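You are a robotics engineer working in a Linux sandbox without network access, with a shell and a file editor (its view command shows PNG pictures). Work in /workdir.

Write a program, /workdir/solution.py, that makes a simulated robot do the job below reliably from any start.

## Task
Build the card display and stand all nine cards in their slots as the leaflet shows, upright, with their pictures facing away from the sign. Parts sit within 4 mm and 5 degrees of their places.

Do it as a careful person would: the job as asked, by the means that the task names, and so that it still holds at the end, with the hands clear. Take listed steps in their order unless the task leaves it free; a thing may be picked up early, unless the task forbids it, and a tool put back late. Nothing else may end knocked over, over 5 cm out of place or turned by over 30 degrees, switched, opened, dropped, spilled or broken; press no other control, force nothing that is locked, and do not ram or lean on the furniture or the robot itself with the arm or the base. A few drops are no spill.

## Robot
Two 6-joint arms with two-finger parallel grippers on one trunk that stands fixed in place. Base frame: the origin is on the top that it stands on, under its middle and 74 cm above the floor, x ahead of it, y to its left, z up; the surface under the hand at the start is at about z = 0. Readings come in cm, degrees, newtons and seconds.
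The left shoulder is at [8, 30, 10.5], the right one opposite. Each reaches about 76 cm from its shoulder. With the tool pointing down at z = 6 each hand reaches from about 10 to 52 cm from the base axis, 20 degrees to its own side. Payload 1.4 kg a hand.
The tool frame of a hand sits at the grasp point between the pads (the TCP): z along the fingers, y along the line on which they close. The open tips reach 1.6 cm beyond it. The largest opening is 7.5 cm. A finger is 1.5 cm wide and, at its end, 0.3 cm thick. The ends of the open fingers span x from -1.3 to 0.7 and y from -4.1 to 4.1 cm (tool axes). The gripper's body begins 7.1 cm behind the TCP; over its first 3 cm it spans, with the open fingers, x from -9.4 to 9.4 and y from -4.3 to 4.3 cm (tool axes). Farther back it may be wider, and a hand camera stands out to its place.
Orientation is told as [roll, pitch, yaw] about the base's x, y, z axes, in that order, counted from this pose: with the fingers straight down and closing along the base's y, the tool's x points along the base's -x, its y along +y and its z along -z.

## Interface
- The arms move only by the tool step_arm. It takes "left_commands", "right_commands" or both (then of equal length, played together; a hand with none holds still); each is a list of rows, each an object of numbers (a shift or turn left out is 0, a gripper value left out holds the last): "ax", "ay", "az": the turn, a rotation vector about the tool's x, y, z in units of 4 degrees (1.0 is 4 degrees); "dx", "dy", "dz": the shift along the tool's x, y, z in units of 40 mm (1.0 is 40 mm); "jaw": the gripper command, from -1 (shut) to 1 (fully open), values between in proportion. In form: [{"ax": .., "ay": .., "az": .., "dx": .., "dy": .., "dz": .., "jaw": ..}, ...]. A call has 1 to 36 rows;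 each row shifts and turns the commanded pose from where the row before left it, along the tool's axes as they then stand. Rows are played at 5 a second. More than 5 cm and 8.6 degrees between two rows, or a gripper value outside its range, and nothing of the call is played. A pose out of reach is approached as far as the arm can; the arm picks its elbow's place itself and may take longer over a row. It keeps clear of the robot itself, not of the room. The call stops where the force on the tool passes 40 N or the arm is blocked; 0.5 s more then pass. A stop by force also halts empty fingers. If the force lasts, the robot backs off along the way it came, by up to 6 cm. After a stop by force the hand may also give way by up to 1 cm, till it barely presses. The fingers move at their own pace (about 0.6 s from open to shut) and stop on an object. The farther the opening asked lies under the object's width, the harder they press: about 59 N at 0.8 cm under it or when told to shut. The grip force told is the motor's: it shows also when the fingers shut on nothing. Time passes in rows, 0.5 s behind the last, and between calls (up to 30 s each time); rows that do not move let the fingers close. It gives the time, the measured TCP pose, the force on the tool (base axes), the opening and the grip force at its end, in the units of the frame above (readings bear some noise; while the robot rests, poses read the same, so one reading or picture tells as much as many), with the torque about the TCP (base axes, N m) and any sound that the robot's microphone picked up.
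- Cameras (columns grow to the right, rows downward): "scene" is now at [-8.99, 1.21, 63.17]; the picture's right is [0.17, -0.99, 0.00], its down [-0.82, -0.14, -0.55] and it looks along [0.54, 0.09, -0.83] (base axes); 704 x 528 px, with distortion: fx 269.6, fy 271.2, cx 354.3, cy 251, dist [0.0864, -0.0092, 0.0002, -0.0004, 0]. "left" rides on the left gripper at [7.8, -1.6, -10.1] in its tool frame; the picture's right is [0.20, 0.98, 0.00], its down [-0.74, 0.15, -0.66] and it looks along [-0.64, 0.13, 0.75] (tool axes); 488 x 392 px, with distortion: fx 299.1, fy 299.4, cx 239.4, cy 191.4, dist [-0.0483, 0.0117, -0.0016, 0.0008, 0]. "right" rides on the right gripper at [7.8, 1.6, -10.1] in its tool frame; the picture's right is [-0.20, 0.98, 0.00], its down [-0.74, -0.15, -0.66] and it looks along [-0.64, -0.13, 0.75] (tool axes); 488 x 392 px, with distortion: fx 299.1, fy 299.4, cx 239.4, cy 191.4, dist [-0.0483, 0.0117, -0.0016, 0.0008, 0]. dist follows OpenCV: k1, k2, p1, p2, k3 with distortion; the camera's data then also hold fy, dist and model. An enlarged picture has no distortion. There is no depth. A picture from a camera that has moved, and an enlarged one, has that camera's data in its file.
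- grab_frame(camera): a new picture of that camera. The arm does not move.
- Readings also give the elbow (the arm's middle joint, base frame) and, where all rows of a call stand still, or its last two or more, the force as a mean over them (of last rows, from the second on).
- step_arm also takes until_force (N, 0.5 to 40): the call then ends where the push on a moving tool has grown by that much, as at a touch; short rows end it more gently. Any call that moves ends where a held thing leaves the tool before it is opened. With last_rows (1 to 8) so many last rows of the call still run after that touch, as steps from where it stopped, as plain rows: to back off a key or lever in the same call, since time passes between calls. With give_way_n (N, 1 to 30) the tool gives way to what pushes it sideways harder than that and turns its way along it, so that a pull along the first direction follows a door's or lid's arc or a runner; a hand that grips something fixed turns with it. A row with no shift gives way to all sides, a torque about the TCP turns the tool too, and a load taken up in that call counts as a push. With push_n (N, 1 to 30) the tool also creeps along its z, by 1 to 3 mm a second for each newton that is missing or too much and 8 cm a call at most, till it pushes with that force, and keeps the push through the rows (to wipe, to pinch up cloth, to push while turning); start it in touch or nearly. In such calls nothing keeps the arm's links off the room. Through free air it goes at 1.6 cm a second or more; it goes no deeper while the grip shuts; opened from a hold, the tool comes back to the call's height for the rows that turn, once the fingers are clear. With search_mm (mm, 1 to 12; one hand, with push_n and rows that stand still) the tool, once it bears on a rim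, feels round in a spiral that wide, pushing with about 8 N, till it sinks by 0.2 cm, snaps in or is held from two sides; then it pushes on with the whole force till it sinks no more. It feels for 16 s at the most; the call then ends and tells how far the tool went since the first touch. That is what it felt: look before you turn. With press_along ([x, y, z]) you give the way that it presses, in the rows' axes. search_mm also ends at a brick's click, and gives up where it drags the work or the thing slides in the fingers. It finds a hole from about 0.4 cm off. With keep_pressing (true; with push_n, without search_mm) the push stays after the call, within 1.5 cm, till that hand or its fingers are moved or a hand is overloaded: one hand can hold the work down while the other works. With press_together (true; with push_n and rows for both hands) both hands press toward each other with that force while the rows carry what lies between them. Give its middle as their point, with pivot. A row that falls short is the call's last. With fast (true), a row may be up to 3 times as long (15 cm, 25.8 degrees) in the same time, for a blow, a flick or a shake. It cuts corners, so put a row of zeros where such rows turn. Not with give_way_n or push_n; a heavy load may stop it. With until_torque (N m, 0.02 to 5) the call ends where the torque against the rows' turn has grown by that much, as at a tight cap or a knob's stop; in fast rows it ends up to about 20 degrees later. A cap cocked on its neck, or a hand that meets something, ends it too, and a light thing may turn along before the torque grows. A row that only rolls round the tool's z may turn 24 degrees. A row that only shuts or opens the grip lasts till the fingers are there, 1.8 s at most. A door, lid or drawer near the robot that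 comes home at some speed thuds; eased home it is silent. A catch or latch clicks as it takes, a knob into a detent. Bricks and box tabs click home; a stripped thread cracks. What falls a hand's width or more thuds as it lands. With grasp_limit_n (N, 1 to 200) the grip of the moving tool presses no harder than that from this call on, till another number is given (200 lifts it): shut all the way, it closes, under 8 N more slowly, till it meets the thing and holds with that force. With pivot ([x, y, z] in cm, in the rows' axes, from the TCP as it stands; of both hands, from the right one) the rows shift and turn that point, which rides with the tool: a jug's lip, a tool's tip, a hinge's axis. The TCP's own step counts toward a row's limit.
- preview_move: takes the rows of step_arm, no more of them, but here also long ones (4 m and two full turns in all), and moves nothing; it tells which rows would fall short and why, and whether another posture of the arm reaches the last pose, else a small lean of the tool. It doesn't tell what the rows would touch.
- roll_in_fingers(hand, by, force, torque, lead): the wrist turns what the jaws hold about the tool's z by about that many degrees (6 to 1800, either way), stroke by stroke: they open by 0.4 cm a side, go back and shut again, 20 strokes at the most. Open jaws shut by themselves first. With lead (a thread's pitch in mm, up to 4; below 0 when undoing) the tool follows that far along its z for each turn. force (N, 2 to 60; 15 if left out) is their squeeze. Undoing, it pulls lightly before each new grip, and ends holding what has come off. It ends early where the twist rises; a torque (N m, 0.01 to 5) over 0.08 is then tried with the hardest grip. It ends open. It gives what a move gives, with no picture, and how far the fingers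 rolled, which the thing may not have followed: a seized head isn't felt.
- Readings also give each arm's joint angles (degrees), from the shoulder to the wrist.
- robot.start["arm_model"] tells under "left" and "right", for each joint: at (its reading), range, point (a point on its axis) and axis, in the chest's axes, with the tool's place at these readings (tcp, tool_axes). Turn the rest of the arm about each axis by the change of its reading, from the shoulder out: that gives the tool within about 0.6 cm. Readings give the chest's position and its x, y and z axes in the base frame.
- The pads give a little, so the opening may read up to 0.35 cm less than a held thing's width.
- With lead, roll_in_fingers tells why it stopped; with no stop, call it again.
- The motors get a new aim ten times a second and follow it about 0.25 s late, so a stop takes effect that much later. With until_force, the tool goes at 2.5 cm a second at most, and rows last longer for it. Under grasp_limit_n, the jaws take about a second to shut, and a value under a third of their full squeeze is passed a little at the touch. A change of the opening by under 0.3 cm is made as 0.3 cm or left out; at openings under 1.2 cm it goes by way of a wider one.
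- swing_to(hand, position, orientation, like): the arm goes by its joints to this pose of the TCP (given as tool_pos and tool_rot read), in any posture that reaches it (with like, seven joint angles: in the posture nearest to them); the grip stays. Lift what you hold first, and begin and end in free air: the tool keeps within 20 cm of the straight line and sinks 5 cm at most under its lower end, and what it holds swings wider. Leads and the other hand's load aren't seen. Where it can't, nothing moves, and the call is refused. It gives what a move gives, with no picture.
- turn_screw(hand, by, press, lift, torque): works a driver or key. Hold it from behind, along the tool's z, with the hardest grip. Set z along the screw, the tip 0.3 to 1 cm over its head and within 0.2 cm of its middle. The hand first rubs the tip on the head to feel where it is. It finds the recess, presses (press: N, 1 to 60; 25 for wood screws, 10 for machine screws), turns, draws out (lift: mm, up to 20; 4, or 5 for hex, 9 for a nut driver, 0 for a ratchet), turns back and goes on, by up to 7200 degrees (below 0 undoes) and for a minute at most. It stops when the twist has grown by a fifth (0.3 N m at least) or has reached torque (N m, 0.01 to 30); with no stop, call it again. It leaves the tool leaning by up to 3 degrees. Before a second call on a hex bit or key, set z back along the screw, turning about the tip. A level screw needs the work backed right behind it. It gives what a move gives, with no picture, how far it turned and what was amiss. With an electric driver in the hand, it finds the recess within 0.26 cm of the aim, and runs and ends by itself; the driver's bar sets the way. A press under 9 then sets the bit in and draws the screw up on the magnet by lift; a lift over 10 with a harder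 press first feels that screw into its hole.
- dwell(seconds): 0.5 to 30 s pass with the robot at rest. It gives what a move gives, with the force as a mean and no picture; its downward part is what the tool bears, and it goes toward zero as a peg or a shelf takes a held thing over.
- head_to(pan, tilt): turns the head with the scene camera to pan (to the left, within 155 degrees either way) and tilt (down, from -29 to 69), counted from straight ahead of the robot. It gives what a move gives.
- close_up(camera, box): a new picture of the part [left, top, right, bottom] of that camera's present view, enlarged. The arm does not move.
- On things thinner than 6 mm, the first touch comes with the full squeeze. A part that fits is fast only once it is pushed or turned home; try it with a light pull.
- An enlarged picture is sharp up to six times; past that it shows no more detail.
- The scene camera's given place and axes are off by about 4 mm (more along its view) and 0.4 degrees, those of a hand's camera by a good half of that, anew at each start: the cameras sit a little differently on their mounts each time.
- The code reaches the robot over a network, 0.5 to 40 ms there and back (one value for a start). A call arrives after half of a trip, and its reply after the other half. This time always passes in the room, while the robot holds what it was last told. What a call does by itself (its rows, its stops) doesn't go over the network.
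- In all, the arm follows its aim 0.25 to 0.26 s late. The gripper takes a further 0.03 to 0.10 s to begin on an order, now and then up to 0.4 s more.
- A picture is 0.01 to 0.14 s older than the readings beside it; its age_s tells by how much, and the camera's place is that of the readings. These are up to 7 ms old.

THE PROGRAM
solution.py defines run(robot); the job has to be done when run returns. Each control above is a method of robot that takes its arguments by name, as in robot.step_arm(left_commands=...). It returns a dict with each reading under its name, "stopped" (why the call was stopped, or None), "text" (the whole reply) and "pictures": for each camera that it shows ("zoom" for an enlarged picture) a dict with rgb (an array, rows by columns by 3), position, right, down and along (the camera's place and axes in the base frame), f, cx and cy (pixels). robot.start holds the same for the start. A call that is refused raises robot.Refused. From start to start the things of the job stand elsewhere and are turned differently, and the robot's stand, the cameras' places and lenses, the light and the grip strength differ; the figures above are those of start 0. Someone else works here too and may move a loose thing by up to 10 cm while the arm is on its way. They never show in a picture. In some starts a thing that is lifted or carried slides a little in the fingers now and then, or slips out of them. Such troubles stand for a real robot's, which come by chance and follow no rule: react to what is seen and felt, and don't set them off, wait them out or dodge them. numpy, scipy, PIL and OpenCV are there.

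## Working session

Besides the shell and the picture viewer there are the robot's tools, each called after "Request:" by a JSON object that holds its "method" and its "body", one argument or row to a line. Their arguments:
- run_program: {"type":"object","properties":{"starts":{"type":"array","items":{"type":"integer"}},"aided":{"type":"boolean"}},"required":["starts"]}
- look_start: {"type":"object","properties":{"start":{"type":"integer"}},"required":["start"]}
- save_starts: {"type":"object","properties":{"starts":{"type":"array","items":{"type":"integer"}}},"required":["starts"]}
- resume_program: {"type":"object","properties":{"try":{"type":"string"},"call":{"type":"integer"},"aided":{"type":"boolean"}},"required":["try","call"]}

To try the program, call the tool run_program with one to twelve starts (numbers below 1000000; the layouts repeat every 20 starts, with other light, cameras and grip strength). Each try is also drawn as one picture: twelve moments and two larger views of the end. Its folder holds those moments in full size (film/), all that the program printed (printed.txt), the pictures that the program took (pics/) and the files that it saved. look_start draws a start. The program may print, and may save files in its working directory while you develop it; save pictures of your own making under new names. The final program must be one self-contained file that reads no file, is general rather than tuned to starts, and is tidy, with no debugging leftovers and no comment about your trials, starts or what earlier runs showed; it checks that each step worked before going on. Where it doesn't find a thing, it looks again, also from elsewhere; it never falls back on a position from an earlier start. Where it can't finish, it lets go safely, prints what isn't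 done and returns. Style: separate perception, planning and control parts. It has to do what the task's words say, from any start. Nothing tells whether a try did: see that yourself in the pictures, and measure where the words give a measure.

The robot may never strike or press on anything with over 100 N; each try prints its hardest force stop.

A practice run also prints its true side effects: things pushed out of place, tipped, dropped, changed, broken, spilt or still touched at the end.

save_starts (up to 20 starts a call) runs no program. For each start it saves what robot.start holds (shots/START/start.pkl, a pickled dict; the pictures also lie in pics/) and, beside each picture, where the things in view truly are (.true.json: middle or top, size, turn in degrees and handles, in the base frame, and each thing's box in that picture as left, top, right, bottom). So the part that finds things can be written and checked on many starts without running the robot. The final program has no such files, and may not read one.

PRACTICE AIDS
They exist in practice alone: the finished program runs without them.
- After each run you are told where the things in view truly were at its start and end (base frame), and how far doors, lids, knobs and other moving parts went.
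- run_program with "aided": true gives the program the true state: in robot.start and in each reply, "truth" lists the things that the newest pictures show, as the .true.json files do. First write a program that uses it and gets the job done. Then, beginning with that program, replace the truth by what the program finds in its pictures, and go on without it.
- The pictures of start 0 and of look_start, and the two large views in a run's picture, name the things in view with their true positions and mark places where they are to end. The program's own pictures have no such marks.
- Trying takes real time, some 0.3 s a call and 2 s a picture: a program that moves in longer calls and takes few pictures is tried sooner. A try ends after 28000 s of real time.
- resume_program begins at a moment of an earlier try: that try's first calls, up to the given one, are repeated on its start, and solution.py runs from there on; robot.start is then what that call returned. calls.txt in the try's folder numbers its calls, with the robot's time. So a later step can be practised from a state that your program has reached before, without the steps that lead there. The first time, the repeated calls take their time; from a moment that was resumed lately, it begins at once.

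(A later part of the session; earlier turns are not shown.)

```bash
cd /workdir; sed -n 401,780p src/40_perception.py
```

```text
    """

    def __init__(self, world, view, things, spacing):
        self.view, self.things = view, things
        camera = view.camera.pose()
        rows = [self.on_thing(thing, camera, spacing) for thing in things]
        self.owner = np.repeat(np.arange(len(things)), [len(row) for row in rows])
        self.rows = np.vstack(rows)
        self.place(world)
        keep = view.inside(self.pixels) & ~hidden_by_arms(world, view.camera, self.points)
        blockers = world.things()
        poses, halves = world.boxes(blockers)
        box_owner = np.repeat(np.arange(len(blockers)), [len(b.shape.boxes) for b in blockers])
        owner = np.array([blockers.index(thing) for thing in things])[self.owner[keep]]
        own = owner[:, None] == box_owner
        nearer = self.points[keep] + 0.3 * unit(camera[:3, 3] - self.points[keep])
        keep[keep] = ~((hidden_by_boxes(camera[:3, 3], self.lifted[keep], poses, halves) & own)
                       | (hidden_by_boxes(camera[:3, 3], nearer, poses, halves + 0.06) & ~own)).any(1)
        self.rows, self.owner = self.rows[keep], self.owner[keep]
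        self.paint, self.signed, self.weight = self.rows[:, 12].astype(int), self.rows[:, 13] > 0, self.rows[:, 14]
        self.place(world)

    def on_thing(self, thing, camera, spacing):
        to_camera = inverse(camera) @ thing.pose()
        eye = inverse(to_camera)[:3, 3]
        edges = outline_edges(thing.shape, eye)
        edges = edges[edges[:, 14] > 0]
        depth = np.maximum(transform(to_camera, (edges[:, :3] + edges[:, 3:6]) / 2)[:, 2], 6)
        sight = unit(eye - (edges[:, :3] + edges[:, 3:6]) / 2)
        pixels = np.linalg.norm(np.cross(edges[:, 3:6] - edges[:, :3], sight), axis=1) * self.view.focal[0] / depth
        counts = np.where(pixels > 3, np.ceil(pixels / np.maximum(spacing, np.sqrt(pixels) / 2)), 0).astype(int)
        share = np.concatenate([(np.arange(count) + 0.5) / count for count in counts] + [[]])
        edges, numbers = np.repeat(edges, counts, 0), np.repeat(np.arange(len(edges)), counts)
        a, b, face, other, paint, hole, weight = np.split(edges, [3, 6, 9, 12, 13, 14], 1)
        points = a + share[:, None] * (b - a)
        sight = unit(eye - points)
        facing, other_facing = (np.sum(sight * f, 1, keepdims=True) for f in (face, other))
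        crease = (np.minimum(facing, other_facing) > 0.05) & (hole == 0)
        up = thing.pose()[2, :3]
        brighter = (face - other) @ up[:, None]
        signed = (crease & (np.abs(brighter) > 0.6)) | (hole == 1)
        shaded = np.where((brighter > 0) | (hole > 0), other, face)
        inward = np.where(crease | (hole > 0), -shaded, -unit(face + other))
        weight = weight * np.where(crease & ~signed, 0.3, 1.0)
        seen = np.where(hole > 0, facing > 0.15, np.maximum(facing, other_facing) > 0)[:, 0]
        lift = np.where(hole > 0, 0.02 * face, np.where(hole < 0, 0.14, 0.02) * (face + other))
        return np.c_[points, unit(b - a), inward, lift, paint, signed, weight, numbers][seen]

    def place(self, world):
        """Where the samples fall in the picture, and how the unknowns shift them across their edges."""
        poses = np.array([thing.pose() for thing in self.things])[self.owner]
        self.points, along, inward, lift = (np.einsum("nij,nj->ni", poses[:, :3, :3], self.rows[:, k:k + 3])
                                            for k in (0, 3, 6, 9))
        self.points += poses[:, :3, 3]
        self.lifted = self.points + lift
        to_camera = inverse(self.view.camera.pose())
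        self.pixels = self.view.project(transform(to_camera, self.points))
        slopes = np.stack([self.view.project(transform(to_camera, self.points + 0.01 * axis)) - self.pixels
                           for axis in (X, Y, Z)], -1) / 0.01
        self.along = unit(np.einsum("nij,nj->ni", slopes, along))
        across = self.along[:, ::-1] * (1, -1)
        self.across = across * np.where(np.einsum("ni,nij,nj->n", across, slopes, inward) < 0, -1, 1)[:, None]
        gradient = np.einsum("ni,nij->nj", self.across, slopes)
        strides = np.maximum(1, SHARPEST * np.linalg.norm(gradient, axis=1, keepdims=True))     # close by, pixels are too fine
        self.across, gradient = self.across * strides, gradient / strides
        self.per_twist = np.c_[np.cross(self.points, gradient), gradient]

    def trust(self):
        """The inverse of each sample's variance. Samples on one edge share that edge's error."""
        _, edge, counts = np.unique(1000 * self.owner + self.rows[:, 15], return_inverse=True, return_counts=True)
        shared = counts[edge] / 2 * SHAPE_ERROR ** 2 * np.sum(self.per_twist[:, 3:] ** 2, 1)
        return self.weight / (PIXEL_ERROR ** 2 * max(1.0, self.weight.sum() / 70) + shared)

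    def rates(self, world):
        camera = world.twists(self.view.camera)
        result = np.zeros((len(self.rows), camera.shape[1]))
        for number, thing in enumerate(self.things):
            result[self.owner == number] = self.per_twist[self.owner == number] @ (world.twists(thing) - camera)
        return result

    def profiles(self, reach, step):
        """Offsets across the edges, the contrast there, and how much it looks like the edge sought."""
        extra = round(2 / step)
        offsets = np.arange(-round(reach / step) - extra, round(reach / step) + extra + 1) * step
        track = self.pixels[:, None] + offsets[:, None] * self.across[:, None]
        colours = sum(self.view.colours(track + k * self.along[:, None]) for k in (-1.2, 0, 1.2)) / 3
        half = extra // 2
        inner, outer = colours[:, extra + half:-extra + half], colours[:, extra - half:-extra - half]
        change = inner - outer
        contrast = np.where(self.signed[:, None], change.mean(-1), np.sqrt((change ** 2).mean(-1)))
        level = np.sqrt((inner + outer).mean(-1) / 2 + 20)
        match = likeness(colours[:, 2 * extra:], self.paint[:, None])
        strength = np.tanh(np.maximum(contrast, 0) / (1.3 * level)) * (0.3 + 0.7 * match)
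        return offsets[extra:-extra], contrast, strength * self.view.inside(track[:, extra:-extra], 1)

    def candidates(self, reach):
        """For each sample the edges nearby, to a fraction of a pixel, and their strengths."""
        offsets, contrast, strength = self.profiles(reach, 0.5)
        before, here, after = contrast[:, :-2], contrast[:, 1:-1], contrast[:, 2:]
        peak = (here > before) & (here >= after)
        fraction = 0.5 * (before - after) / np.minimum(before - 2 * here + after, -1e-6)
        return offsets[1:-1] + 0.5 * np.where(peak, fraction, 0), np.where(peak, strength[:, 1:-1], 0)


def search_modes(samples, rates, state, reach, random):
    """Try many states, in ever closer rounds, for the one that lays the samples on edges."""
    offsets, _, strength = samples.profiles(reach, 1.0)
    chosen = random.permutation(len(rates))[:260]
    rates, strength, weight = rates[chosen], strength[chosen], samples.weight[chosen]
    rows, best = np.arange(len(chosen)), np.zeros((1, rates.shape[1]))
    for width, blur in ((0.45, 0.16), (0.25, 0.1), (0.12, 0.06), (0.06, 0.03), (0.03, 0.0), (0.015, 0.0)):
        blur = max(1.0, blur * reach)
        cone = -0.5 * np.abs(np.arange(-int(2 * blur), int(2 * blur) + 1)) / blur
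        field = np.maximum(ndimage.grey_dilation(strength, structure=0.7 * cone[None]), 0) - 0.5 * strength.mean()
        scatter = np.linalg.inv(np.eye(rates.shape[1]) / 2 + rates.T @ rates / len(rates) / (width * reach) ** 2)
        tries = np.repeat(best, 2400 // len(best), 0)
        steps = random.standard_normal(tries.shape) * random.uniform(0.15, 0.8, (len(tries), 1))
        tries = np.vstack([best, tries + steps @ np.linalg.cholesky(scatter).T])
        columns = np.clip(np.rint(tries @ rates.T - offsets[0]), 0, len(offsets) - 1).astype(int)
        score = field[rows, columns] @ weight / weight.sum() - 0.004 * np.sum((tries + state) ** 2, 1)
        best = tries[np.argsort(-score)[:12]]
    return best[0]


EDGE_BIAS = 0.3        # light and blur make things look this many pixels fatter or thinner


def refine_modes(samples, rates, state, tolerances):
    """Robust least squares on the nearest edges. Gives the step and the information gained."""
    offsets, strength = samples.candidates(2 + 2 * tolerances[0])
    rows, step = np.arange(len(rates)), np.zeros(rates.shape[1])
    trust = samples.trust()
    for tolerance in np.repeat(tolerances, 2):
        misses = offsets - (rates @ step)[:, None]
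        merit = strength / (1 + (misses / tolerance) ** 2) ** 2
        nearest = merit.argmax(1)
        weight = trust * merit[rows, nearest]
        apart = rates - weight @ rates / (weight.sum() + 1 / EDGE_BIAS ** 2)
        information = apart.T @ (rates * weight[:, None])
        step += np.linalg.solve(information + np.eye(len(step)),
                                apart.T @ (weight * misses[rows, nearest]) - state - step)
    return step, information


class Fit:
    """How well each thing's edges were found in a view."""

    def __init__(self, samples, surprise):
        offsets, strength = samples.candidates(2.0)
        found = np.minimum((strength * (np.abs(offsets) < 1.0)).max(1, initial=0) / 0.5, 1)
        sure = samples.weight * (samples.weight > 0.4)
        self.total, self.overall = sure.sum(), (sure * found).sum() / max(sure.sum(), 1e-6)
        self.merit = self.total * (self.overall - 0.45)
        self.good = self.total >= 12 and self.overall > 0.55 and surprise < 6
        ways = unit(samples.per_twist[:, 3:])
        shares = np.linalg.solve(ways.T * sure @ ways + 3 * np.eye(3), ways.T * (sure * found) @ ways + 2.1 * np.eye(3))
        self.weakest = np.linalg.eigvals(shares).real.min()      # the share that was found of the edges across any one way
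        self.matches = {}
        for number, thing in enumerate(samples.things):
            weights = sure * ((samples.owner == number) | (thing.parent not in samples.things))
            if weights.sum() >= 12:
                self.matches[thing] = self.good * (weights @ found) / weights.sum()


def fit_view(world, view, things, seed=0):
    """Correct the world by the edges of these things in a view; leave it alone if they aren't found."""
    random, before = np.random.default_rng(seed), world.snapshot()
    samples = Samples(world, view, things, 5.0)
    if len(samples.rows) < 12:
        return Fit(samples, 0.0)
    values, vectors = np.linalg.eigh(world.covariance)
    root = vectors * np.sqrt(np.maximum(values, 0))
    _, sizes, modes = np.linalg.svd(samples.rates(world) @ root / np.sqrt(len(samples.rows)), full_matrices=False)
    modes = root @ modes[:max(1, np.sum(sizes > 0.01))].T
    state, reach = np.zeros(modes.shape[1]), min(3.5 * np.linalg.norm(sizes), 45.0)
    while reach > 2.5:
        state += search_modes(samples, samples.rates(world) @ modes, state, reach + 2, random)
        world.restore(before, modes @ state)
        samples, reach = Samples(world, view, things, 5.0), reach / 3 if reach > 14 else 0
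        if len(samples.rows) < 12:
            world.restore(before)
            return Fit(samples, 0.0)
    for tolerances in ((2.5, 1.6), (1.2, 0.8)):
        step, information = refine_modes(samples, samples.rates(world) @ modes, state, tolerances)
        state += step
        world.restore(before, modes @ state)
        samples.place(world)
    fit = Fit(samples, np.sqrt(max(state @ state - len(state), 0)))
    if fit.good:
        world.covariance -= modes @ (np.eye(len(state)) - np.linalg.inv(np.eye(len(state)) + information)) @ modes.T
    else:
        world.restore(before)
    return fit



SEARCH_X, SEARCH_Y = np.arange(-10.0, 105.0), np.arange(-80.0, 60.0)


def colour_search(world, view, root, things, count):
    """Where on the table the colours in a view suggest these things, kept as they are about their root."""
    to_camera, to_root = inverse(view.camera.pose()), inverse(root.pose())
    spots = np.vstack([np.c_[transform(to_root @ thing.pose(), thing.shape.spots[:, :3]), thing.shape.spots[:, 3:]]
                       for thing in things])
    spots[:, 2] = np.round(spots[:, 2])
    cells = np.stack(np.meshgrid(SEARCH_X, SEARCH_Y, indexing="ij"), -1).reshape(-1, 2)
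    others = [thing for thing in world.things() if thing not in things]
    covered = {paint: view.covered_by(world, [thing for thing in others
                                              if likeness(np.array(COLOURS[thing.shape.paint]), int(paint)) > 0.03])
               for paint in np.unique(spots[:, 3])}
    maps = {}
    for height, paint in np.unique(spots[:, 2:4], axis=0):
        pixels = view.project(transform(to_camera, np.c_[cells, np.full(len(cells), height)]))
        shown = view.shows(pixels, covered[paint])
        match = np.zeros(len(cells), np.float32)
        match[shown] = likeness(view.colours(pixels[None, shown])[0], int(paint)) - 0.3
        match = cv2.dilate(match.reshape(len(SEARCH_X), -1), np.ones((2, 2))) if height > 5 else match
        maps[height, paint] = np.pad(match.reshape(len(SEARCH_X), -1), 40)
    yaws = np.arange(0, 360, 5) * DEG
    scores = np.zeros((len(yaws), len(SEARCH_X), len(SEARCH_Y)), np.float32)
    for score, yaw in zip(scores, yaws):
        steps = np.rint(transform(pose(turn=yaw * Z), spots[:, :3])[:, :2]).astype(int) + 40
        for (i, j), (height, paint, weight) in zip(steps, spots[:, 2:]):
            score += weight * maps[height, paint][i:i + len(SEARCH_X), j:j + len(SEARCH_Y)]
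    scores = ndimage.gaussian_filter(scores, 0.6, mode="wrap") / (0.7 * np.maximum(spots[:, 4], 0).sum())
    peaks = np.argwhere((scores == ndimage.maximum_filter(scores, (7, 5, 5), mode="wrap")) & (scores > 0.12))
    peaks = peaks[np.argsort(-scores[tuple(peaks.T)])[:count]]
    return [(pose((SEARCH_X[i], SEARCH_Y[j], root.pose()[2, 3]), yaws[k] * Z), scores[k, i, j]) for k, i, j in peaks]


CELL, DIRECTIONS = 0.3, 12        # of the maps in which outlines are sought
NEARBY, LONGEST = 60, 50          # in cells: how far a thing is sought from a point, and how far it reaches from its middle


def edge_maps(world, view, thing, centre, height):
    """A view laid out flat at this height round a point: for each direction, how strong the edges across it are."""
    offsets = np.arange(-NEARBY - LONGEST, NEARBY + LONGEST + 1) * CELL
    points = np.stack(np.broadcast_arrays(centre[0] + offsets[:, None], centre[1] + offsets, height), -1)
    pixels = view.project(transform(inverse(view.camera.pose()), points))
    flat = np.sqrt(view.colours(pixels) + 10)
    slopes = np.stack(np.gradient(flat, axis=(0, 1)), -1)
    angles = np.arange(DIRECTIONS) * np.pi / DIRECTIONS
    across = np.linalg.norm(slopes @ np.array([np.cos(angles), np.sin(angles)]), axis=2)
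    strength = np.tanh(np.maximum(across - 1.5 * np.roll(across, DIRECTIONS // 2, -1), 0) / 1.2)
    strength = ndimage.maximum_filter(strength, (2, 2, 1))
    strength = ndimage.gaussian_filter(strength, (0.7, 0.7, 0)) - ndimage.uniform_filter(strength, (9, 9, 1))
    others = [other for other in world.things() if other is not thing and other.shape.weight]
    shown = ndimage.binary_erosion(view.shows(pixels, view.covered_by(world, others)), iterations=2)
    return np.moveaxis(strength * shown[..., None], -1, 0).astype(np.float32)


def outline_search(world, view, thing, rests, centre, count):
    """Where near a point the edges in a view suggest a loose part, lying in one of these ways but turned any way."""
    maps, found, size = {}, [], 2 * NEARBY + 1
    yaws = np.arange(0, 360, 3) * DEG
    for rest in rests:
        edges = outline_edges(thing.shape, transform(inverse(rest), 99 * Z[None] + 0.1)[0])
        faces = edges[:, 6:12].reshape(-1, 2, 3) @ rest[2, :3]
        on_top = (faces.max(1) > 0.5) | (edges[:, 13] < 0)
        spots = []
        for a, b in zip(transform(rest, edges[on_top, :3]), transform(rest, edges[on_top, 3:6])):
            if abs(b[2] - a[2]) < 0.4:
                steps = line(a, b, 2 * int(np.linalg.norm(b - a) / 1.5) + 3)[1::2]
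                spots += [(*step[:2], np.round(2 * step[2]) / 2, np.arctan2(*(b - a)[1::-1]) + np.pi / 2) for step in steps]
        spots = np.array(spots)
        for height in set(spots[:, 2]) - set(maps):
            maps[height] = edge_maps(world, view, thing, centre, height)
        scores = np.zeros((len(yaws), size, size), np.float32)
        for score, yaw in zip(scores, yaws):
            cells = np.rint(transform(pose(turn=yaw * Z), spots[:, :3])[:, :2] / CELL).astype(int) + LONGEST
            directions = np.rint((spots[:, 3] + yaw) / np.pi * DIRECTIONS).astype(int) % DIRECTIONS
            for (i, j), height, direction in zip(cells, spots[:, 2], directions):
                score += maps[height][direction, i:i + size, j:j + size]
        for k, i, j in np.argwhere((scores == ndimage.maximum_filter(scores, 7, mode="wrap")) & (scores > 0.6 * scores.max())):
            place = np.r_[centre[:2] + (np.array([i, j]) - NEARBY) * CELL, 0]
            found.append((scores[k, i, j] / len(spots), pose(place, yaws[k] * Z) @ rest))
    return sorted(found, key=lambda each: -each[0])[:count]


def best_fit(world, view, thing, guesses, deviations, least=0.6, as_seen=False):
    """Try a thing at each of these local poses, and keep the one that fits the view best, if any does.

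    The deviations go by the world's axes for a thing on the table, by the tool's for a held one, else by its own.
    Guesses that come from the view itself are as far off as the camera is.
    """
    before, things = world.snapshot(), world.family(thing)
    best, best_state, best_merit = None, before, 0.0
    for guess in guesses:
        thing.local = guess
        level = inverse(guess) @ pose(transform(guess, thing.shape.middle[None])[0])
        world.loosen(thing, deviations, level if not thing.parent else np.eye(4) if thing.parent.shape else inverse(guess))
        if as_seen:
            middle, camera = guess @ level, view.camera.pose()
            sight = unit((middle - camera)[:3, 3])
            across = unit(np.cross(sight, camera[:3, 0]))
            ray = from_axes(across, np.cross(sight, across), sight, middle[:3, 3])
            world.loosen(thing, spread(0, 30, 30, 0), level)
            world.narrow(world.errors(thing, view.camera, ray, deviations)[2:5])
        fit = fit_view(world, view, things)
        if fit.good and fit.total > 30 and fit.overall > least and fit.merit > best_merit:
            best, best_state, best_merit = fit, world.snapshot(), fit.merit
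        world.restore(before)
    world.restore(best_state)
    return best


def track(world, view, root, things, deviations):
    """Fit things where they are thought to be; if that leaves edges unexplained, also as if they had been moved a little."""
    before = world.snapshot()
    fit = fit_view(world, view, things)
    if fit.total < (30 if root.parent else 60) or (fit.good and fit.weakest > 0.45):
        return fit
    after = world.snapshot()
    world.restore(before)
    moved = best_fit(world, view, root, [root.local], deviations, 0.65 if root.parent else 0.7)
    if moved and not (fit.good and (moved.merit < fit.merit + 4 or moved.weakest < fit.weakest + 0.15)):
        say('  tracked',root.name,'%.2f %.2f -> %.2f %.2f'%(fit.overall,fit.weakest,moved.overall,moved.weakest),(inverse(before[0][world.frames.index(root)])@root.local)[:3,3])  # dbg
        return moved
    world.restore(after)
    return fit


def twin_merits(world, view, part):
    """How well a view shows a part each way round."""
    before, merits = world.snapshot(), []
    for twin in part.shape.twins:
        world.relabel(part, twin)
        merits.append(fit_view(world, view, [part]).merit)
        world.restore(before)
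    return np.array(merits)


def floor_under(world, part, where):
    """The height of the table, tray or base that most of a part at this pose lies over."""
    poses, halves = world.boxes([thing for thing in world.things() if thing is not part])
    tops = poses[:, 2, 3] + np.sum(np.abs(poses[:, 2, :3]) * halves, 1)
    points = transform(where, part.shape.skin)
    over = hidden_by_boxes(99999 * Z, points * (1, 1, 0), poses[tops < 2.7], halves[tops < 2.7])
    return np.percentile((over * tops[tops < 2.7]).max(1, initial=0), 60)


def locate_part(world, view, part, near):
    """Look round a point for a part that has been moved aside or has fallen. Gives its fit, if it is found."""
    last, shape, guesses = part.pose(), part.shape, []
    for _, guess in outline_search(world, view, part, shifted(shape.rests, 0.5 * Z), near, 14):
        to_eye = (view.camera.pose() - guess)[:3, 3]
        if abs(guess[2, 0]) > 0.5 or guess[:3, 0] @ last[:3, 0] > 0:      # a sign rolls; it does not turn end for end
            guesses.append(shifted(guess, (floor_under(world, part, guess) - 0.5) * to_eye / to_eye[2]))
    guesses = [home for home, _ in part.homes] + [guess @ twin for guess in guesses[:6] for twin in shape.twins]
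    fit = refit(world, view, part, guesses, spread(2.0, 2.5, 0.6, 0.3))
    if fit:
        part.depth = max([depth for home, depth in part.homes if np.abs(part.pose() - home).max() < 0.7], default=0.0)
    return fit


def locate(world, view, thing, count=10):
    """Look for a thing that may be anywhere on the table. Gives its fit, if it is found."""
    guesses = colour_search(world, view, thing, world.family(thing), count)
    return refit(world, view, thing, [guess for guess, score in guesses if score > 0.5 * guesses[0][1]],
                 spread(0.7 if thing.name == "leaflet" else 0.03, 3.5, 1.2, 0.03))


def refit(world, view, thing, guesses, deviations):
    """Put a thing at the best of these poses in the world, if a view shows enough of it there."""
    before, parent, known = world.snapshot(), thing.parent, thing.known
    thing.known = True
    world.attach(thing, None, thing.pose(), np.zeros(6))
    fit = best_fit(world, view, thing, guesses, deviations, 0.72 if thing.shape.weight else 0.6, as_seen=True)
    if fit and fit.total > 45 and fit.merit > (22 if thing.shape.weight else 12 if thing.name == "leaflet" else 45):
        return fit
    thing.parent, thing.known = parent, known
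    world.restore(before)
    return None
```

```bash
cd /workdir; cat src/70_task.py src/80_job.py
```

```text
# ======================================================================================
# The task
# ======================================================================================

RAISED = np.array([0.0, -15.0, 80.0, 40.0, 90.0, 0.0])       # well above everything on the table
PARKED = RAISED - (25, 0, 0, 0, 0, 0)
TALLEST = 27.0
NUDGED = spread(0, 2.0, 0.9, 0)
SLIPPED = np.array([1.2 * DEG, 7 * DEG, 1.2 * DEG, 0.8, 0.08, 0.8])      # doubts about a held part that does not fit
UNSEEN = np.array([3 * DEG, 1.2 * DEG, 0.6 * DEG, 0.1, 0.06, 0.3])       # how a card may have moved in its slot
SWAY = np.array([1.3 * DEG, 0, 0, 0, 0, 0])                              # how the posts may lean in their sockets
EXAMINED = np.array([0.5 * DEG, 1 * DEG, 1.5 * DEG, 0.12, 0.1, 0.15])    # how exactly a placed part is measured
SEEN = 0.5                # this share of its edges shows that a thing is there
SCAN_POINTS = sorted(itertools.product((45, 65, 25), (-12, -42, 18)), key=lambda p: abs(p[0] - 45) + abs(p[1] + 12))


class Bench:
    """The things on the table, and the looking that keeps them known."""

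    def __init__(self, robot):
        self.world = world = World(robot.start)
        self.driver = Driver(robot, world)
        self.left, self.right = world.arms["left"], world.arms["right"]
        self.random = np.random.default_rng(0)
        self.base, self.white_tray, self.green_tray, self.leaflet = self.fixtures = [
            world.add(name, None, np.eye(4), np.zeros(6), shape)
            for name, shape in (("base", base_shape()), ("white tray", white_tray_shape()),
                                ("green tray", green_tray_shape()), ("leaflet", leaflet_shape()))]
        for root in self.fixtures:
            root.known = False
        held, lying = spread(0.5, 0.4, 0.04, 0.02), spread(0.05, 0.5, 0.15, 0.02)
        self.sides = [world.add("side", self.white_tray, pose((*place, TRAY_FLOOR)), held, side_shape())
                      for place in SIDE_HOLDERS]
        self.posts = [world.add("post", self.white_tray, pose((*place, TRAY_FLOOR)), held, post_shape())
                      for place in POST_HOLDERS]
        self.cards = [world.add(paint + " card", self.white_tray, pose((*place, CARD_HOLDER_FLOOR)), held, card_shape(paint))
                      for place, paint in zip(CARD_HOLDERS, PACKED_CARDS)]
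        for parts, depth in ((self.sides, HOLDER_TOP - TRAY_FLOOR), (self.posts, POST_HOLDER_TOP - TRAY_FLOOR),
                             (self.cards, HOLDER_TOP - CARD_HOLDER_FLOOR)):
            for part in parts:
                part.depth = depth
        self.shelves = [world.add("shelf", self.green_tray, pose((0, y, TRAY_FLOOR)), lying, shelf_shape())
                        for y in SHELF_PLACES]
        self.sign = world.add("sign", self.green_tray, pose((0, SIGN_PLACE, TRAY_FLOOR)), lying, sign_shape())
        self.matches = {}       # for each thing, the share of its edges that was found when it was last in view
        self.disturbed = False  # whether a thing in plain view has been missing
        self.blank = world.snapshot()

    def other(self, arm):
        return self.left if arm is self.right else self.right

    def go(self, arm, posture, opening=None):
        """Take the arm to a posture, round everything; the other arm makes way if it has to."""
        self.make_way(arm, posture[None], opening)
        if not self.travel(arm, posture, opening, 150):
            if not self.other(arm).held():
                self.park(self.other(arm))
            if not self.travel(arm, posture, opening, 700):
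                raise Trouble(f"the {arm.hand} arm finds no way")

    def travel(self, arm, posture, opening, tries):
        """Go by a wide way or else, slowly, by a narrow one. Tells whether there was one."""
        for gap, most_tries, speed in ((WIDE_GAP, 60, 1.0), (NARROW_GAP, tries, 0.6)):
            router = Router(Room(self.world, arm), max(arm.opening, opening or 0), gap, self.random)
            way = router.route(arm.joints, posture, most_tries)
            if way is not None:
                if gap<2 or len(way)>4: say('    way',gap,len(way))  # dbg
                self.driver.follow(arm, way[1:], speed * (0.7 if arm.held() else 1.0), opening)
                return True
        return False

    def make_way(self, arm, postures, opening=None):
        alone, together = (Room(self.world, arm, other_arm=both).gaps(postures, opening or arm.opening, arm.load())
                           for both in (False, True))
        if np.any(together < np.minimum(alone, 1.5) - 0.01) and not self.other(arm).held():
            self.park(self.other(arm))

    def park(self, arm):
        if np.abs(arm.joints - PARKED).max() > 3:
            if not self.travel(arm, PARKED, None, 700):
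                raise Trouble(f"the {arm.hand} arm finds no way out")
            self.driver.anchor(arm)

    def look(self, arm, box=None):
        """Take a picture, and fit all that is known to it."""
        view = View(self.world, arm, self.driver.picture(arm, box))
        world, shaky = self.world, [thing for thing in self.world.things() if self.world.shaky(thing)]
        fits = {root: track(world, view, root, [thing for thing in world.family(root) if thing not in shaky],
                            SLIPPED if root.parent else NUDGED)
                for root in world.roots() if root is not self.leaflet}
        for root, fit in fits.items():
            self.matches.update(fit.matches)
            self.disturbed |= fit.total > 100 and fit.overall < 0.3
        for thing in shaky:
            fit = fits[thing.parent].good and best_fit(world, view, thing, [thing.local], np.zeros(6), 0.65)
            if fit:
                fits[thing] = fit
                self.matches.update(fit.matches)
        return view, fits

    def look_from(self, side, arm, target):
        """Take a picture of a point from high up, as nearly from this side as can be."""
        options = viewpoints(Room(self.world, arm), target, (32, 55), self.random, 40, TALLEST)
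        if not len(options):
            return None
        back = unit((arm.true_tool(options) @ arm.camera.local)[:, :3, 3] - target)
        self.go(arm, options[np.argmax(back @ side - 0.002 * np.linalg.norm((options - arm.joints) * LEVERS, axis=1)
                                       + self.random.uniform(0, 0.15, len(options)))])
        return self.look(arm)[0]

    def survey(self):
        """Raise the arms, forget all, and find the base, the trays and the leaflet from high above."""
        for arm in self.world.arms.values():
            self.go(arm, RAISED)
            self.driver.anchor(arm)
        self.world.restore(self.blank)
        self.disturbed = False
        for root in self.fixtures:
            root.known = False
        for arm in (self.right, self.left, self.right):
            for point in SCAN_POINTS:
                view = self.look_from(Z, arm, np.r_[point, 2.0])
                for root in self.fixtures:
                    if view and not root.known and (root is self.base or self.base.known):
                        locate(self.world, view, root)
                if all(root.known for root in self.fixtures):
                    for root in self.fixtures[:3]:
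                        self.double_check(root)
                    return self.measure_leaflet()
            self.park(arm)
        raise Trouble("not found: " + ", ".join(root.name for root in self.fixtures if not root.known))

    def double_check(self, thing):
        """Locate a thing once more, with all of it in view; in a glimpse, one of its parts may be taken for another."""
        for arm in (self.right, self.left, self.right):
            view = self.look_from(Z, arm, thing.pose()[:3, 3])
            before, first = self.world.snapshot(), thing.pose()
            fit = view and locate(self.world, view, thing)
            shift, turn = size_of(inverse(first) @ thing.pose())
            say('check',thing.name,fit and np.array([fit.total,fit.overall,fit.weakest,fit.merit]),'%.1f %.1f'%(shift,turn/DEG))  # dbg
            self.world.restore(before)
            if shift > 3.0 or turn > 10 * DEG:
                raise Trouble(f"the {thing.name} is not where it seemed to be")
            if fit:
                return

    def measure_leaflet(self):
        """Locate the leaflet with its whole face in view; from the side, one of its panels may be taken for another."""
        for arm in (self.right, self.left, self.right):
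            face = self.leaflet.pose() @ self.leaflet.shape.boxes[0]
            view = self.look_from(-face[:3, 1], arm, face[:3, 3])
            before = self.world.snapshot()
            was = flat_row(self.leaflet.local)/[1,1,DEG]  # dbg
            fit = view and locate(self.world, view, self.leaflet)
            say('leaflet',was,flat_row(self.leaflet.local)/[1,1,DEG],fit and (fit.total,fit.overall,fit.merit))  # dbg
            if fit and fit.merit > 30:
                return
            self.world.restore(before)

    def look_for(self, arm, point, matter, distances, things=None, ceiling=0.0):
        """Go where a picture tells most about what matters, and take it."""
        options = viewpoints(Room(self.world, arm), point, distances, self.random, 14, ceiling)
        gains = [gain_of_view(self.world, arm, option, things or self.world.things(), matter)
                 - 0.002 * np.linalg.norm((option - arm.joints) * LEVERS) for option in options]
        if gains:
            self.go(arm, options[np.argmax(gains)])
            return self.look(arm)[0]
        return None

    def calibrate(self, arm, thing, ceiling):
        """Take the picture of a thing that tells most about the errors of the arm's readings."""
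        every = np.eye(len(self.world.covariance))
        matter = np.vstack([every[arm.zeros.unknowns] / 0.05,
                            every[arm.mount.unknowns] / spread(0.03, 0.03, 0.03, 0.03)[:, None],
                            every[arm.camera.unknowns] / spread(0.03, 0.03, 0.02, 0.02)[:, None]])
        self.look_for(arm, thing.pose()[:3, 3], matter, (18, 50), ceiling=ceiling)

    def measure(self, matter, things, details, observers, most=4, fresh=False):
        """Take pictures until the errors that matter (a function that gives their rows) are each known to within one.

        The details are sets of points that are worth enlarging. Only the observers may move for a better view;
        for a fresh look they must.
        """
        used = set()
        for _ in range(most):
            rows = matter()
            say('    doubt %.2f'%self.world.doubt_of(rows))  # dbg
            if self.world.doubt_of(rows) < 1 and not fresh:
                return True
            stands = [(arm, arm.joints, 0.0) for arm in self.world.arms.values() if not fresh]
            for arm in observers:
                stands += [(arm, posture, 0.25 + 0.002 * np.linalg.norm((posture - arm.joints) * LEVERS)) for posture in
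                           viewpoints(Room(self.world, arm), np.vstack(details).mean(0), (16, 42), self.random, 8)]
            options = [(gain_of_view(self.world, arm, posture, things, rows, points) - cost, arm, posture, number)
                       for arm, posture, cost in stands for number, points in enumerate(details)
                       if (arm, number) not in used or cost]
            gain, arm, posture, number = max(options, key=lambda option: option[0], default=(0, None, None, 0))
            if arm is None or (gain < 0.08 and not fresh):
                break
            fresh = False
            if np.abs(posture - arm.joints).max() > 0.1:
                self.go(arm, posture)
                used = {each for each in used if each[0] is not arm}
            used.add((arm, number))
            self.look(arm, Sight(arm, details[number]).box)
        return self.world.doubt_of(matter()) < 1

    def free_arms(self, point):
        """The arms that hold nothing, the nearer first."""
        return sorted((arm for arm in self.world.arms.values() if not arm.held()),
                      key=lambda arm: np.linalg.norm(arm.chain.foot - point))

    def look_at(self, thing, distances):
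        """Take a picture that tells well where a thing is."""
        middle = transform(thing.pose(), thing.shape.skin).mean(0)
        rows = np.eye(len(self.world.covariance))[thing.unknowns] / spread(0.2, 0.2, 0.03, 0.03)[:, None]
        self.matches.pop(thing, None)
        for arm in self.free_arms(middle):
            view = self.look_for(arm, middle, rows, distances, [thing], 8.0)
            if view:
                return view
        return None

    def confirm(self, thing, guesses=(), deviations=NUDGED):
        """Make sure by a new picture that a thing is where it is thought to be, or at a guess, or else find it."""
        for _ in range(2):
            view = self.look_at(thing, (22, 50))
            if view and (len(guesses) or self.matches.get(thing, 0) < SEEN):
                fit = best_fit(self.world, view, thing, [thing.local, *guesses], deviations)
                self.matches[thing] = fit.matches.get(thing, 0) if fit else 0
            if self.matches.get(thing, 0) > SEEN:
                return
        self.find(thing)

    def study(self, part):
        """Measure a part that has been found anew, and tell by its details which way round it is."""
        merits = np.zeros(len(part.shape.twins))
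        for _ in range(3):
            view = self.look_at(part, (18, 38))
            merits += twin_merits(self.world, view, part) if view else 0
            say('  study',part.name,merits)  # dbg
        if merits.argmax():
            self.world.relabel(part, part.shape.twins[merits.argmax()])
            self.look_at(part, (18, 38))

    def find(self, thing):
        """Search for a thing that is not where it was, and for what it stood on."""
        last, root = thing.pose()[:3, 3], thing.lineage()[-1]
        self.matches.pop(thing, None)
        for point in [last[:2]] * 3 + SCAN_POINTS:
            for arm in self.free_arms(np.r_[point, 0]):
                view = self.look_from(Z, arm, np.r_[point, 2.0])
                if view and root in self.fixtures and self.matches.get(root, 0) < SEEN:
                    fit = locate(self.world, view, root)
                    self.matches.update(fit.matches if fit else {})
                if self.matches.get(thing, 0) > SEEN:
                    return
                if view and thing not in self.fixtures and locate_part(self.world, view, thing, point):
                    self.study(thing)
                    say('found',thing.name,thing.pose()[:3,3],thing.pose()[2,:3],thing.depth,'was',last,self.matches.get(thing))  # dbg
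                    if self.matches.get(thing, 0) > SEEN:
                        return
        raise Trouble(f"the {thing.name} is not to be found")

    def examine(self, parts):
        """Measure afresh how these parts stand on the base."""
        middles = [part.pose() @ pose(part.shape.middle) for part in parts]
        for part in parts:
            self.world.loosen(part, UNSEEN * (1 if part in self.cards else 0.4))
            self.matches.pop(part, None)
        if self.sign in parts:
            for part in self.posts + [self.sign]:
                self.world.loosen(part, SWAY, pose((SOCKET_FLOOR - part.local[2, 3]) * Z))

        def errors():
            return np.vstack([self.world.errors(part, self.base, middle, EXAMINED) for part, middle in zip(parts, middles)])

        points = np.vstack([transform(part.pose(), part.shape.skin) for part in parts])
        for _ in range(2):
            self.measure(errors, self.world.family(self.base), [points], self.free_arms(points.mean(0)), fresh=True)
            if all(self.matches.get(part, 0) > SEEN for part in parts):
                return
        for part in parts:
            if self.matches.get(part, 0) < SEEN:
                self.confirm(part, [part.local], 2 * UNSEEN)


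MOST_SHIFT, MOST_TURN = 0.4, 5 * DEG      # how well a part has to sit
LOOKS_LOWER = 0.1     # a seated part is measured this much too low
AWKWARD = -3.2        # the merit of a way below which a shelf is first raked closer


class Job:
    """The leaflet's steps."""

    def __init__(self, bench):
        self.bench, self.world, self.driver, self.hands = bench, bench.world, bench.driver, Hands(bench)
        self.planner = TransferPlanner(bench.world, bench.random)
        self.steps = leaflet_steps()
        self.places = [place for step in self.steps for place in step]

    def get_to_know(self):
        """Find the things and learn the arms' errors. If something is moved meanwhile, nothing learnt is trusted."""
        bench = self.bench
        base, white, green, _ = bench.fixtures
        bench.survey()
        for arm, things in ((bench.right, (base, green, base, white, base, green, base, base)),
                            (bench.left, (base, base, white, base, green, white, base, base))):
            for count, thing in enumerate(things):
                bench.calibrate(arm, thing, (TALLEST, 22, 14, 8)[min(count, 3)])
                if bench.disturbed:
                    raise Trouble("things do not stay where they are")
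            if arm is bench.right:
                bench.measure_leaflet()
            bench.park(arm)

    def set_base(self):
        """Slide the base to where the right arm reaches all of its places."""
        bench = self.bench
        for _ in range(10):
            way, gain = base_way(self.world, bench.base, bench.right, bench.random)
            say('base at',flat_row(way[0])/[1,1,DEG],'to',flat_row(way[-1])/[1,1,DEG],gain)  # dbg
            if gain < 1.2:
                return
            self.hands.slide_base(*wall_stroke(self.world, bench.base, way))
            for thing in bench.fixtures[:3]:
                if self.world.doubt_of(np.eye(len(self.world.covariance))[thing.unknowns][3:]) > 0.2:
                    bench.confirm(thing)

    def spare_parts(self, place):
        """The parts that may go in a place: the one that has been handled, or else the nearest."""
        used = [other.part for other in self.places]
        parts = [thing for thing in self.world.frames if thing.name == place.kind and thing not in used]
        parts.sort(key=lambda part: np.linalg.norm(part.pose()[:3, 3] - self.bench.right.chain.foot))
        held = [part for part in parts if part.parent in self.world.tools()]
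        return held or [part for part in parts if part.homes][:1] or parts[:1 if place.kind == "shelf" else 2]

    def plan(self, place):
        """The merit of the best way to fill a place, the legs of that way, and the part to use."""
        goal = aim_for(place, self.bench.base)
        options = [(*self.planner.plan(part, goal, place.depth), part) for part in self.spare_parts(place)]
        for m,l,p in options: say('plan',place.name,'%.2f'%m,[(l.arm.hand,l.grip[:3,3],l.grip[:3,2]) for l in l or []])  # dbg
        return max(options, key=lambda option: option[0])

    def make_room(self, shelf):
        """Rake a shelf closer to the right arm, or else push the leaflet out of its way. Tells whether either was done."""
        bench, arm = self.bench, self.bench.right
        way, lies = rake_stroke(self.world, arm, shelf, bench.random)
        if way is not None:
            self.hands.rake(arm, shelf, way, lies)
        elif not bench.leaflet.homes:
            way, pushed = leaflet_stroke(self.world, arm, bench.leaflet, bench.random)
            if way is not None:
                self.hands.push_leaflet(arm, way, pushed)
        return way is not None

    def fill(self, place):
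        for part in self.world.roots():
            if part.shape.weight and not part.parent and self.bench.matches.get(part, 1) < SEEN:
                say('doubtful',part.name,self.bench.matches.get(part))  # dbg
                self.bench.confirm(part)
        merit, legs, part = self.plan(place)
        for _ in range(4):
            if place.kind != "shelf" or merit > AWKWARD or part.parent or not self.make_room(part):
                break
            merit, legs, part = self.plan(place)
        if not legs:
            if part.parent not in self.world.tools():
                self.bench.confirm(part)
            raise Trouble(f"there is no way to bring the {place.name}")
        leg = legs[0]
        try:
            if not leg.arm.held():
                self.hands.take(part, leg)
            for giver, leg in zip(legs, legs[1:]):
                self.hands.hand_over(giver.arm, leg)
            self.hands.put_in(leg.arm, place)
        except Trouble as trouble:
            self.planner.failures.append((part, leg, 0.4 if isinstance(trouble, Astray) else 1.0))
            raise

    def offset(self, place):
        """How a part's middle stands to where it belongs. No part sits too low; it only looks so."""
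        middle = pose(place.part.shape.middle)
        off = inverse(self.bench.base.pose() @ place.local @ middle) @ place.part.pose() @ middle
        off[2, 3] = max(off[2, 3] + LOOKS_LOWER, 0.0)
        return off

    def fault(self, place):
        """How far a part is from its place, as a share of what the task allows."""
        off = self.offset(place)
        say('  sits',place.name,'%.2f'%self.bench.matches.get(place.part,0),off[:3,3],turn_of(off)/DEG)  # dbg
        return max(np.linalg.norm(off[:3, 3]) / MOST_SHIFT, np.arccos(min(off[2, 2], 1)) / MOST_TURN)

    def only_leans(self, place):
        """Whether a card is well down in its slot, and would be right if it stood upright."""
        off = self.offset(place)
        return (place.part in self.bench.cards and np.hypot(off[0, 3], off[2, 3]) < 0.7 * MOST_SHIFT
                and abs(off[0, 2]) < 0.6 * MOST_TURN and abs(off[1, 3]) < 0.9)

    def mend(self, place):
        """Push a card upright, or seat a part anew. If that does not work, the place is open again."""
        part, seat, leg = place.part, aim_for(place, self.bench.base), None
        try:
            if self.only_leans(place):
                leg = self.planner.best_leg(part, push_stroke(part, seat), place.depth, pushing)
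                say('straighten',place.name,leg and (leg.arm.hand,leg.grip[:3,3],leg.grip[:3,2]))  # dbg
                if leg:
                    self.hands.straighten(part, leg, place)
                    return
            if self.fault(place) > 3:
                place.part = None
                return
            off = inverse(seat) @ part.pose()
            for share in (0.55, 0.2):
                where = seat @ pose(off[:3, 3], turn_of(off) * (share, 1, 1))
                leg = self.planner.best_leg(part, [where], place.depth)
                say('reseat',place.name,leg and (leg.arm.hand,leg.grip[:3,3],leg.grip[:3,2]))  # dbg
                if leg:
                    self.hands.reseat(part, leg, place, where)
                    return
        except Trouble as trouble:
            self.planner.failures.append((part, leg, 1.0))
            self.recover(trouble)

    def complete(self, step, may_lean=False):
        """Fill a step's places until a fresh look shows that its parts sit well. Tells whether any had to be mended."""
        for attempt in range(6):
            for place in sorted(step, key=lambda place: -place.local[0, 3]):
                if not place.part:
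                    self.persist(self.fill, place)
            self.persist(self.bench.examine, [place.part for place in step])
            faulty = [place for place in step
                      if self.fault(place) > 0.78 + 0.04 * attempt and not (may_lean and self.only_leans(place))]
            if not faulty or attempt == 5:
                return attempt > 0
            for place in faulty:
                self.mend(place)

    def recover(self, trouble):
        say('TROUBLE',type(trouble).__name__,trouble)  # dbg
        arms = self.world.arms.values()
        astray = isinstance(trouble, Astray) and trouble.thing.parent not in self.world.tools()
        for arm in arms:
            self.driver.anchor(arm)
        for arm in arms:
            self.hands.check_grip(arm)
        if astray:
            self.bench.confirm(trouble.thing)

    def persist(self, action, *arguments):
        """Do a step, and deal with what goes wrong, until it has worked."""
        for _ in range(7):
            try:
                return action(*arguments)
            except Trouble as trouble:
                self.recover(trouble)
        return action(*arguments)

    def do(self):
        bench = self.bench
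        if not bench.base.known:
            self.persist(self.get_to_know)
        if not any(place.part for place in self.places):
            self.persist(self.set_base)
        for part in bench.shelves + [bench.sign]:
            if part.parent is bench.green_tray:
                self.world.detach(part)
        for step in self.steps:
            if not all(place.part for place in step):
                self.complete(step, may_lean=True)
        for _ in range(4):
            if not any([self.complete(step) for step in self.steps[-3:] + [self.steps[-4]]]):
                break

    def finish(self):
        """Lay down whatever is still held, and take the hands clear."""
        for arm in self.world.arms.values():
            try:
                if arm.held():
                    self.hands.put_down(arm)
                self.bench.park(arm)
            except Trouble as trouble:
                print(f"The {arm.hand} arm stays where it is: {trouble}.")

    def undone(self):
        return [place.name for place in self.places if not place.part or self.fault(place) > 1]


def run(robot):
    job = Job(Bench(robot))
    try:
        job.do()
    except Trouble as trouble:
        print(f"Giving up: {trouble}.")
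    job.finish()
    undone = job.undone()
    print(f"Not done: {', '.join(undone)}." if undone else "The display is built and all nine cards stand in it.")
```

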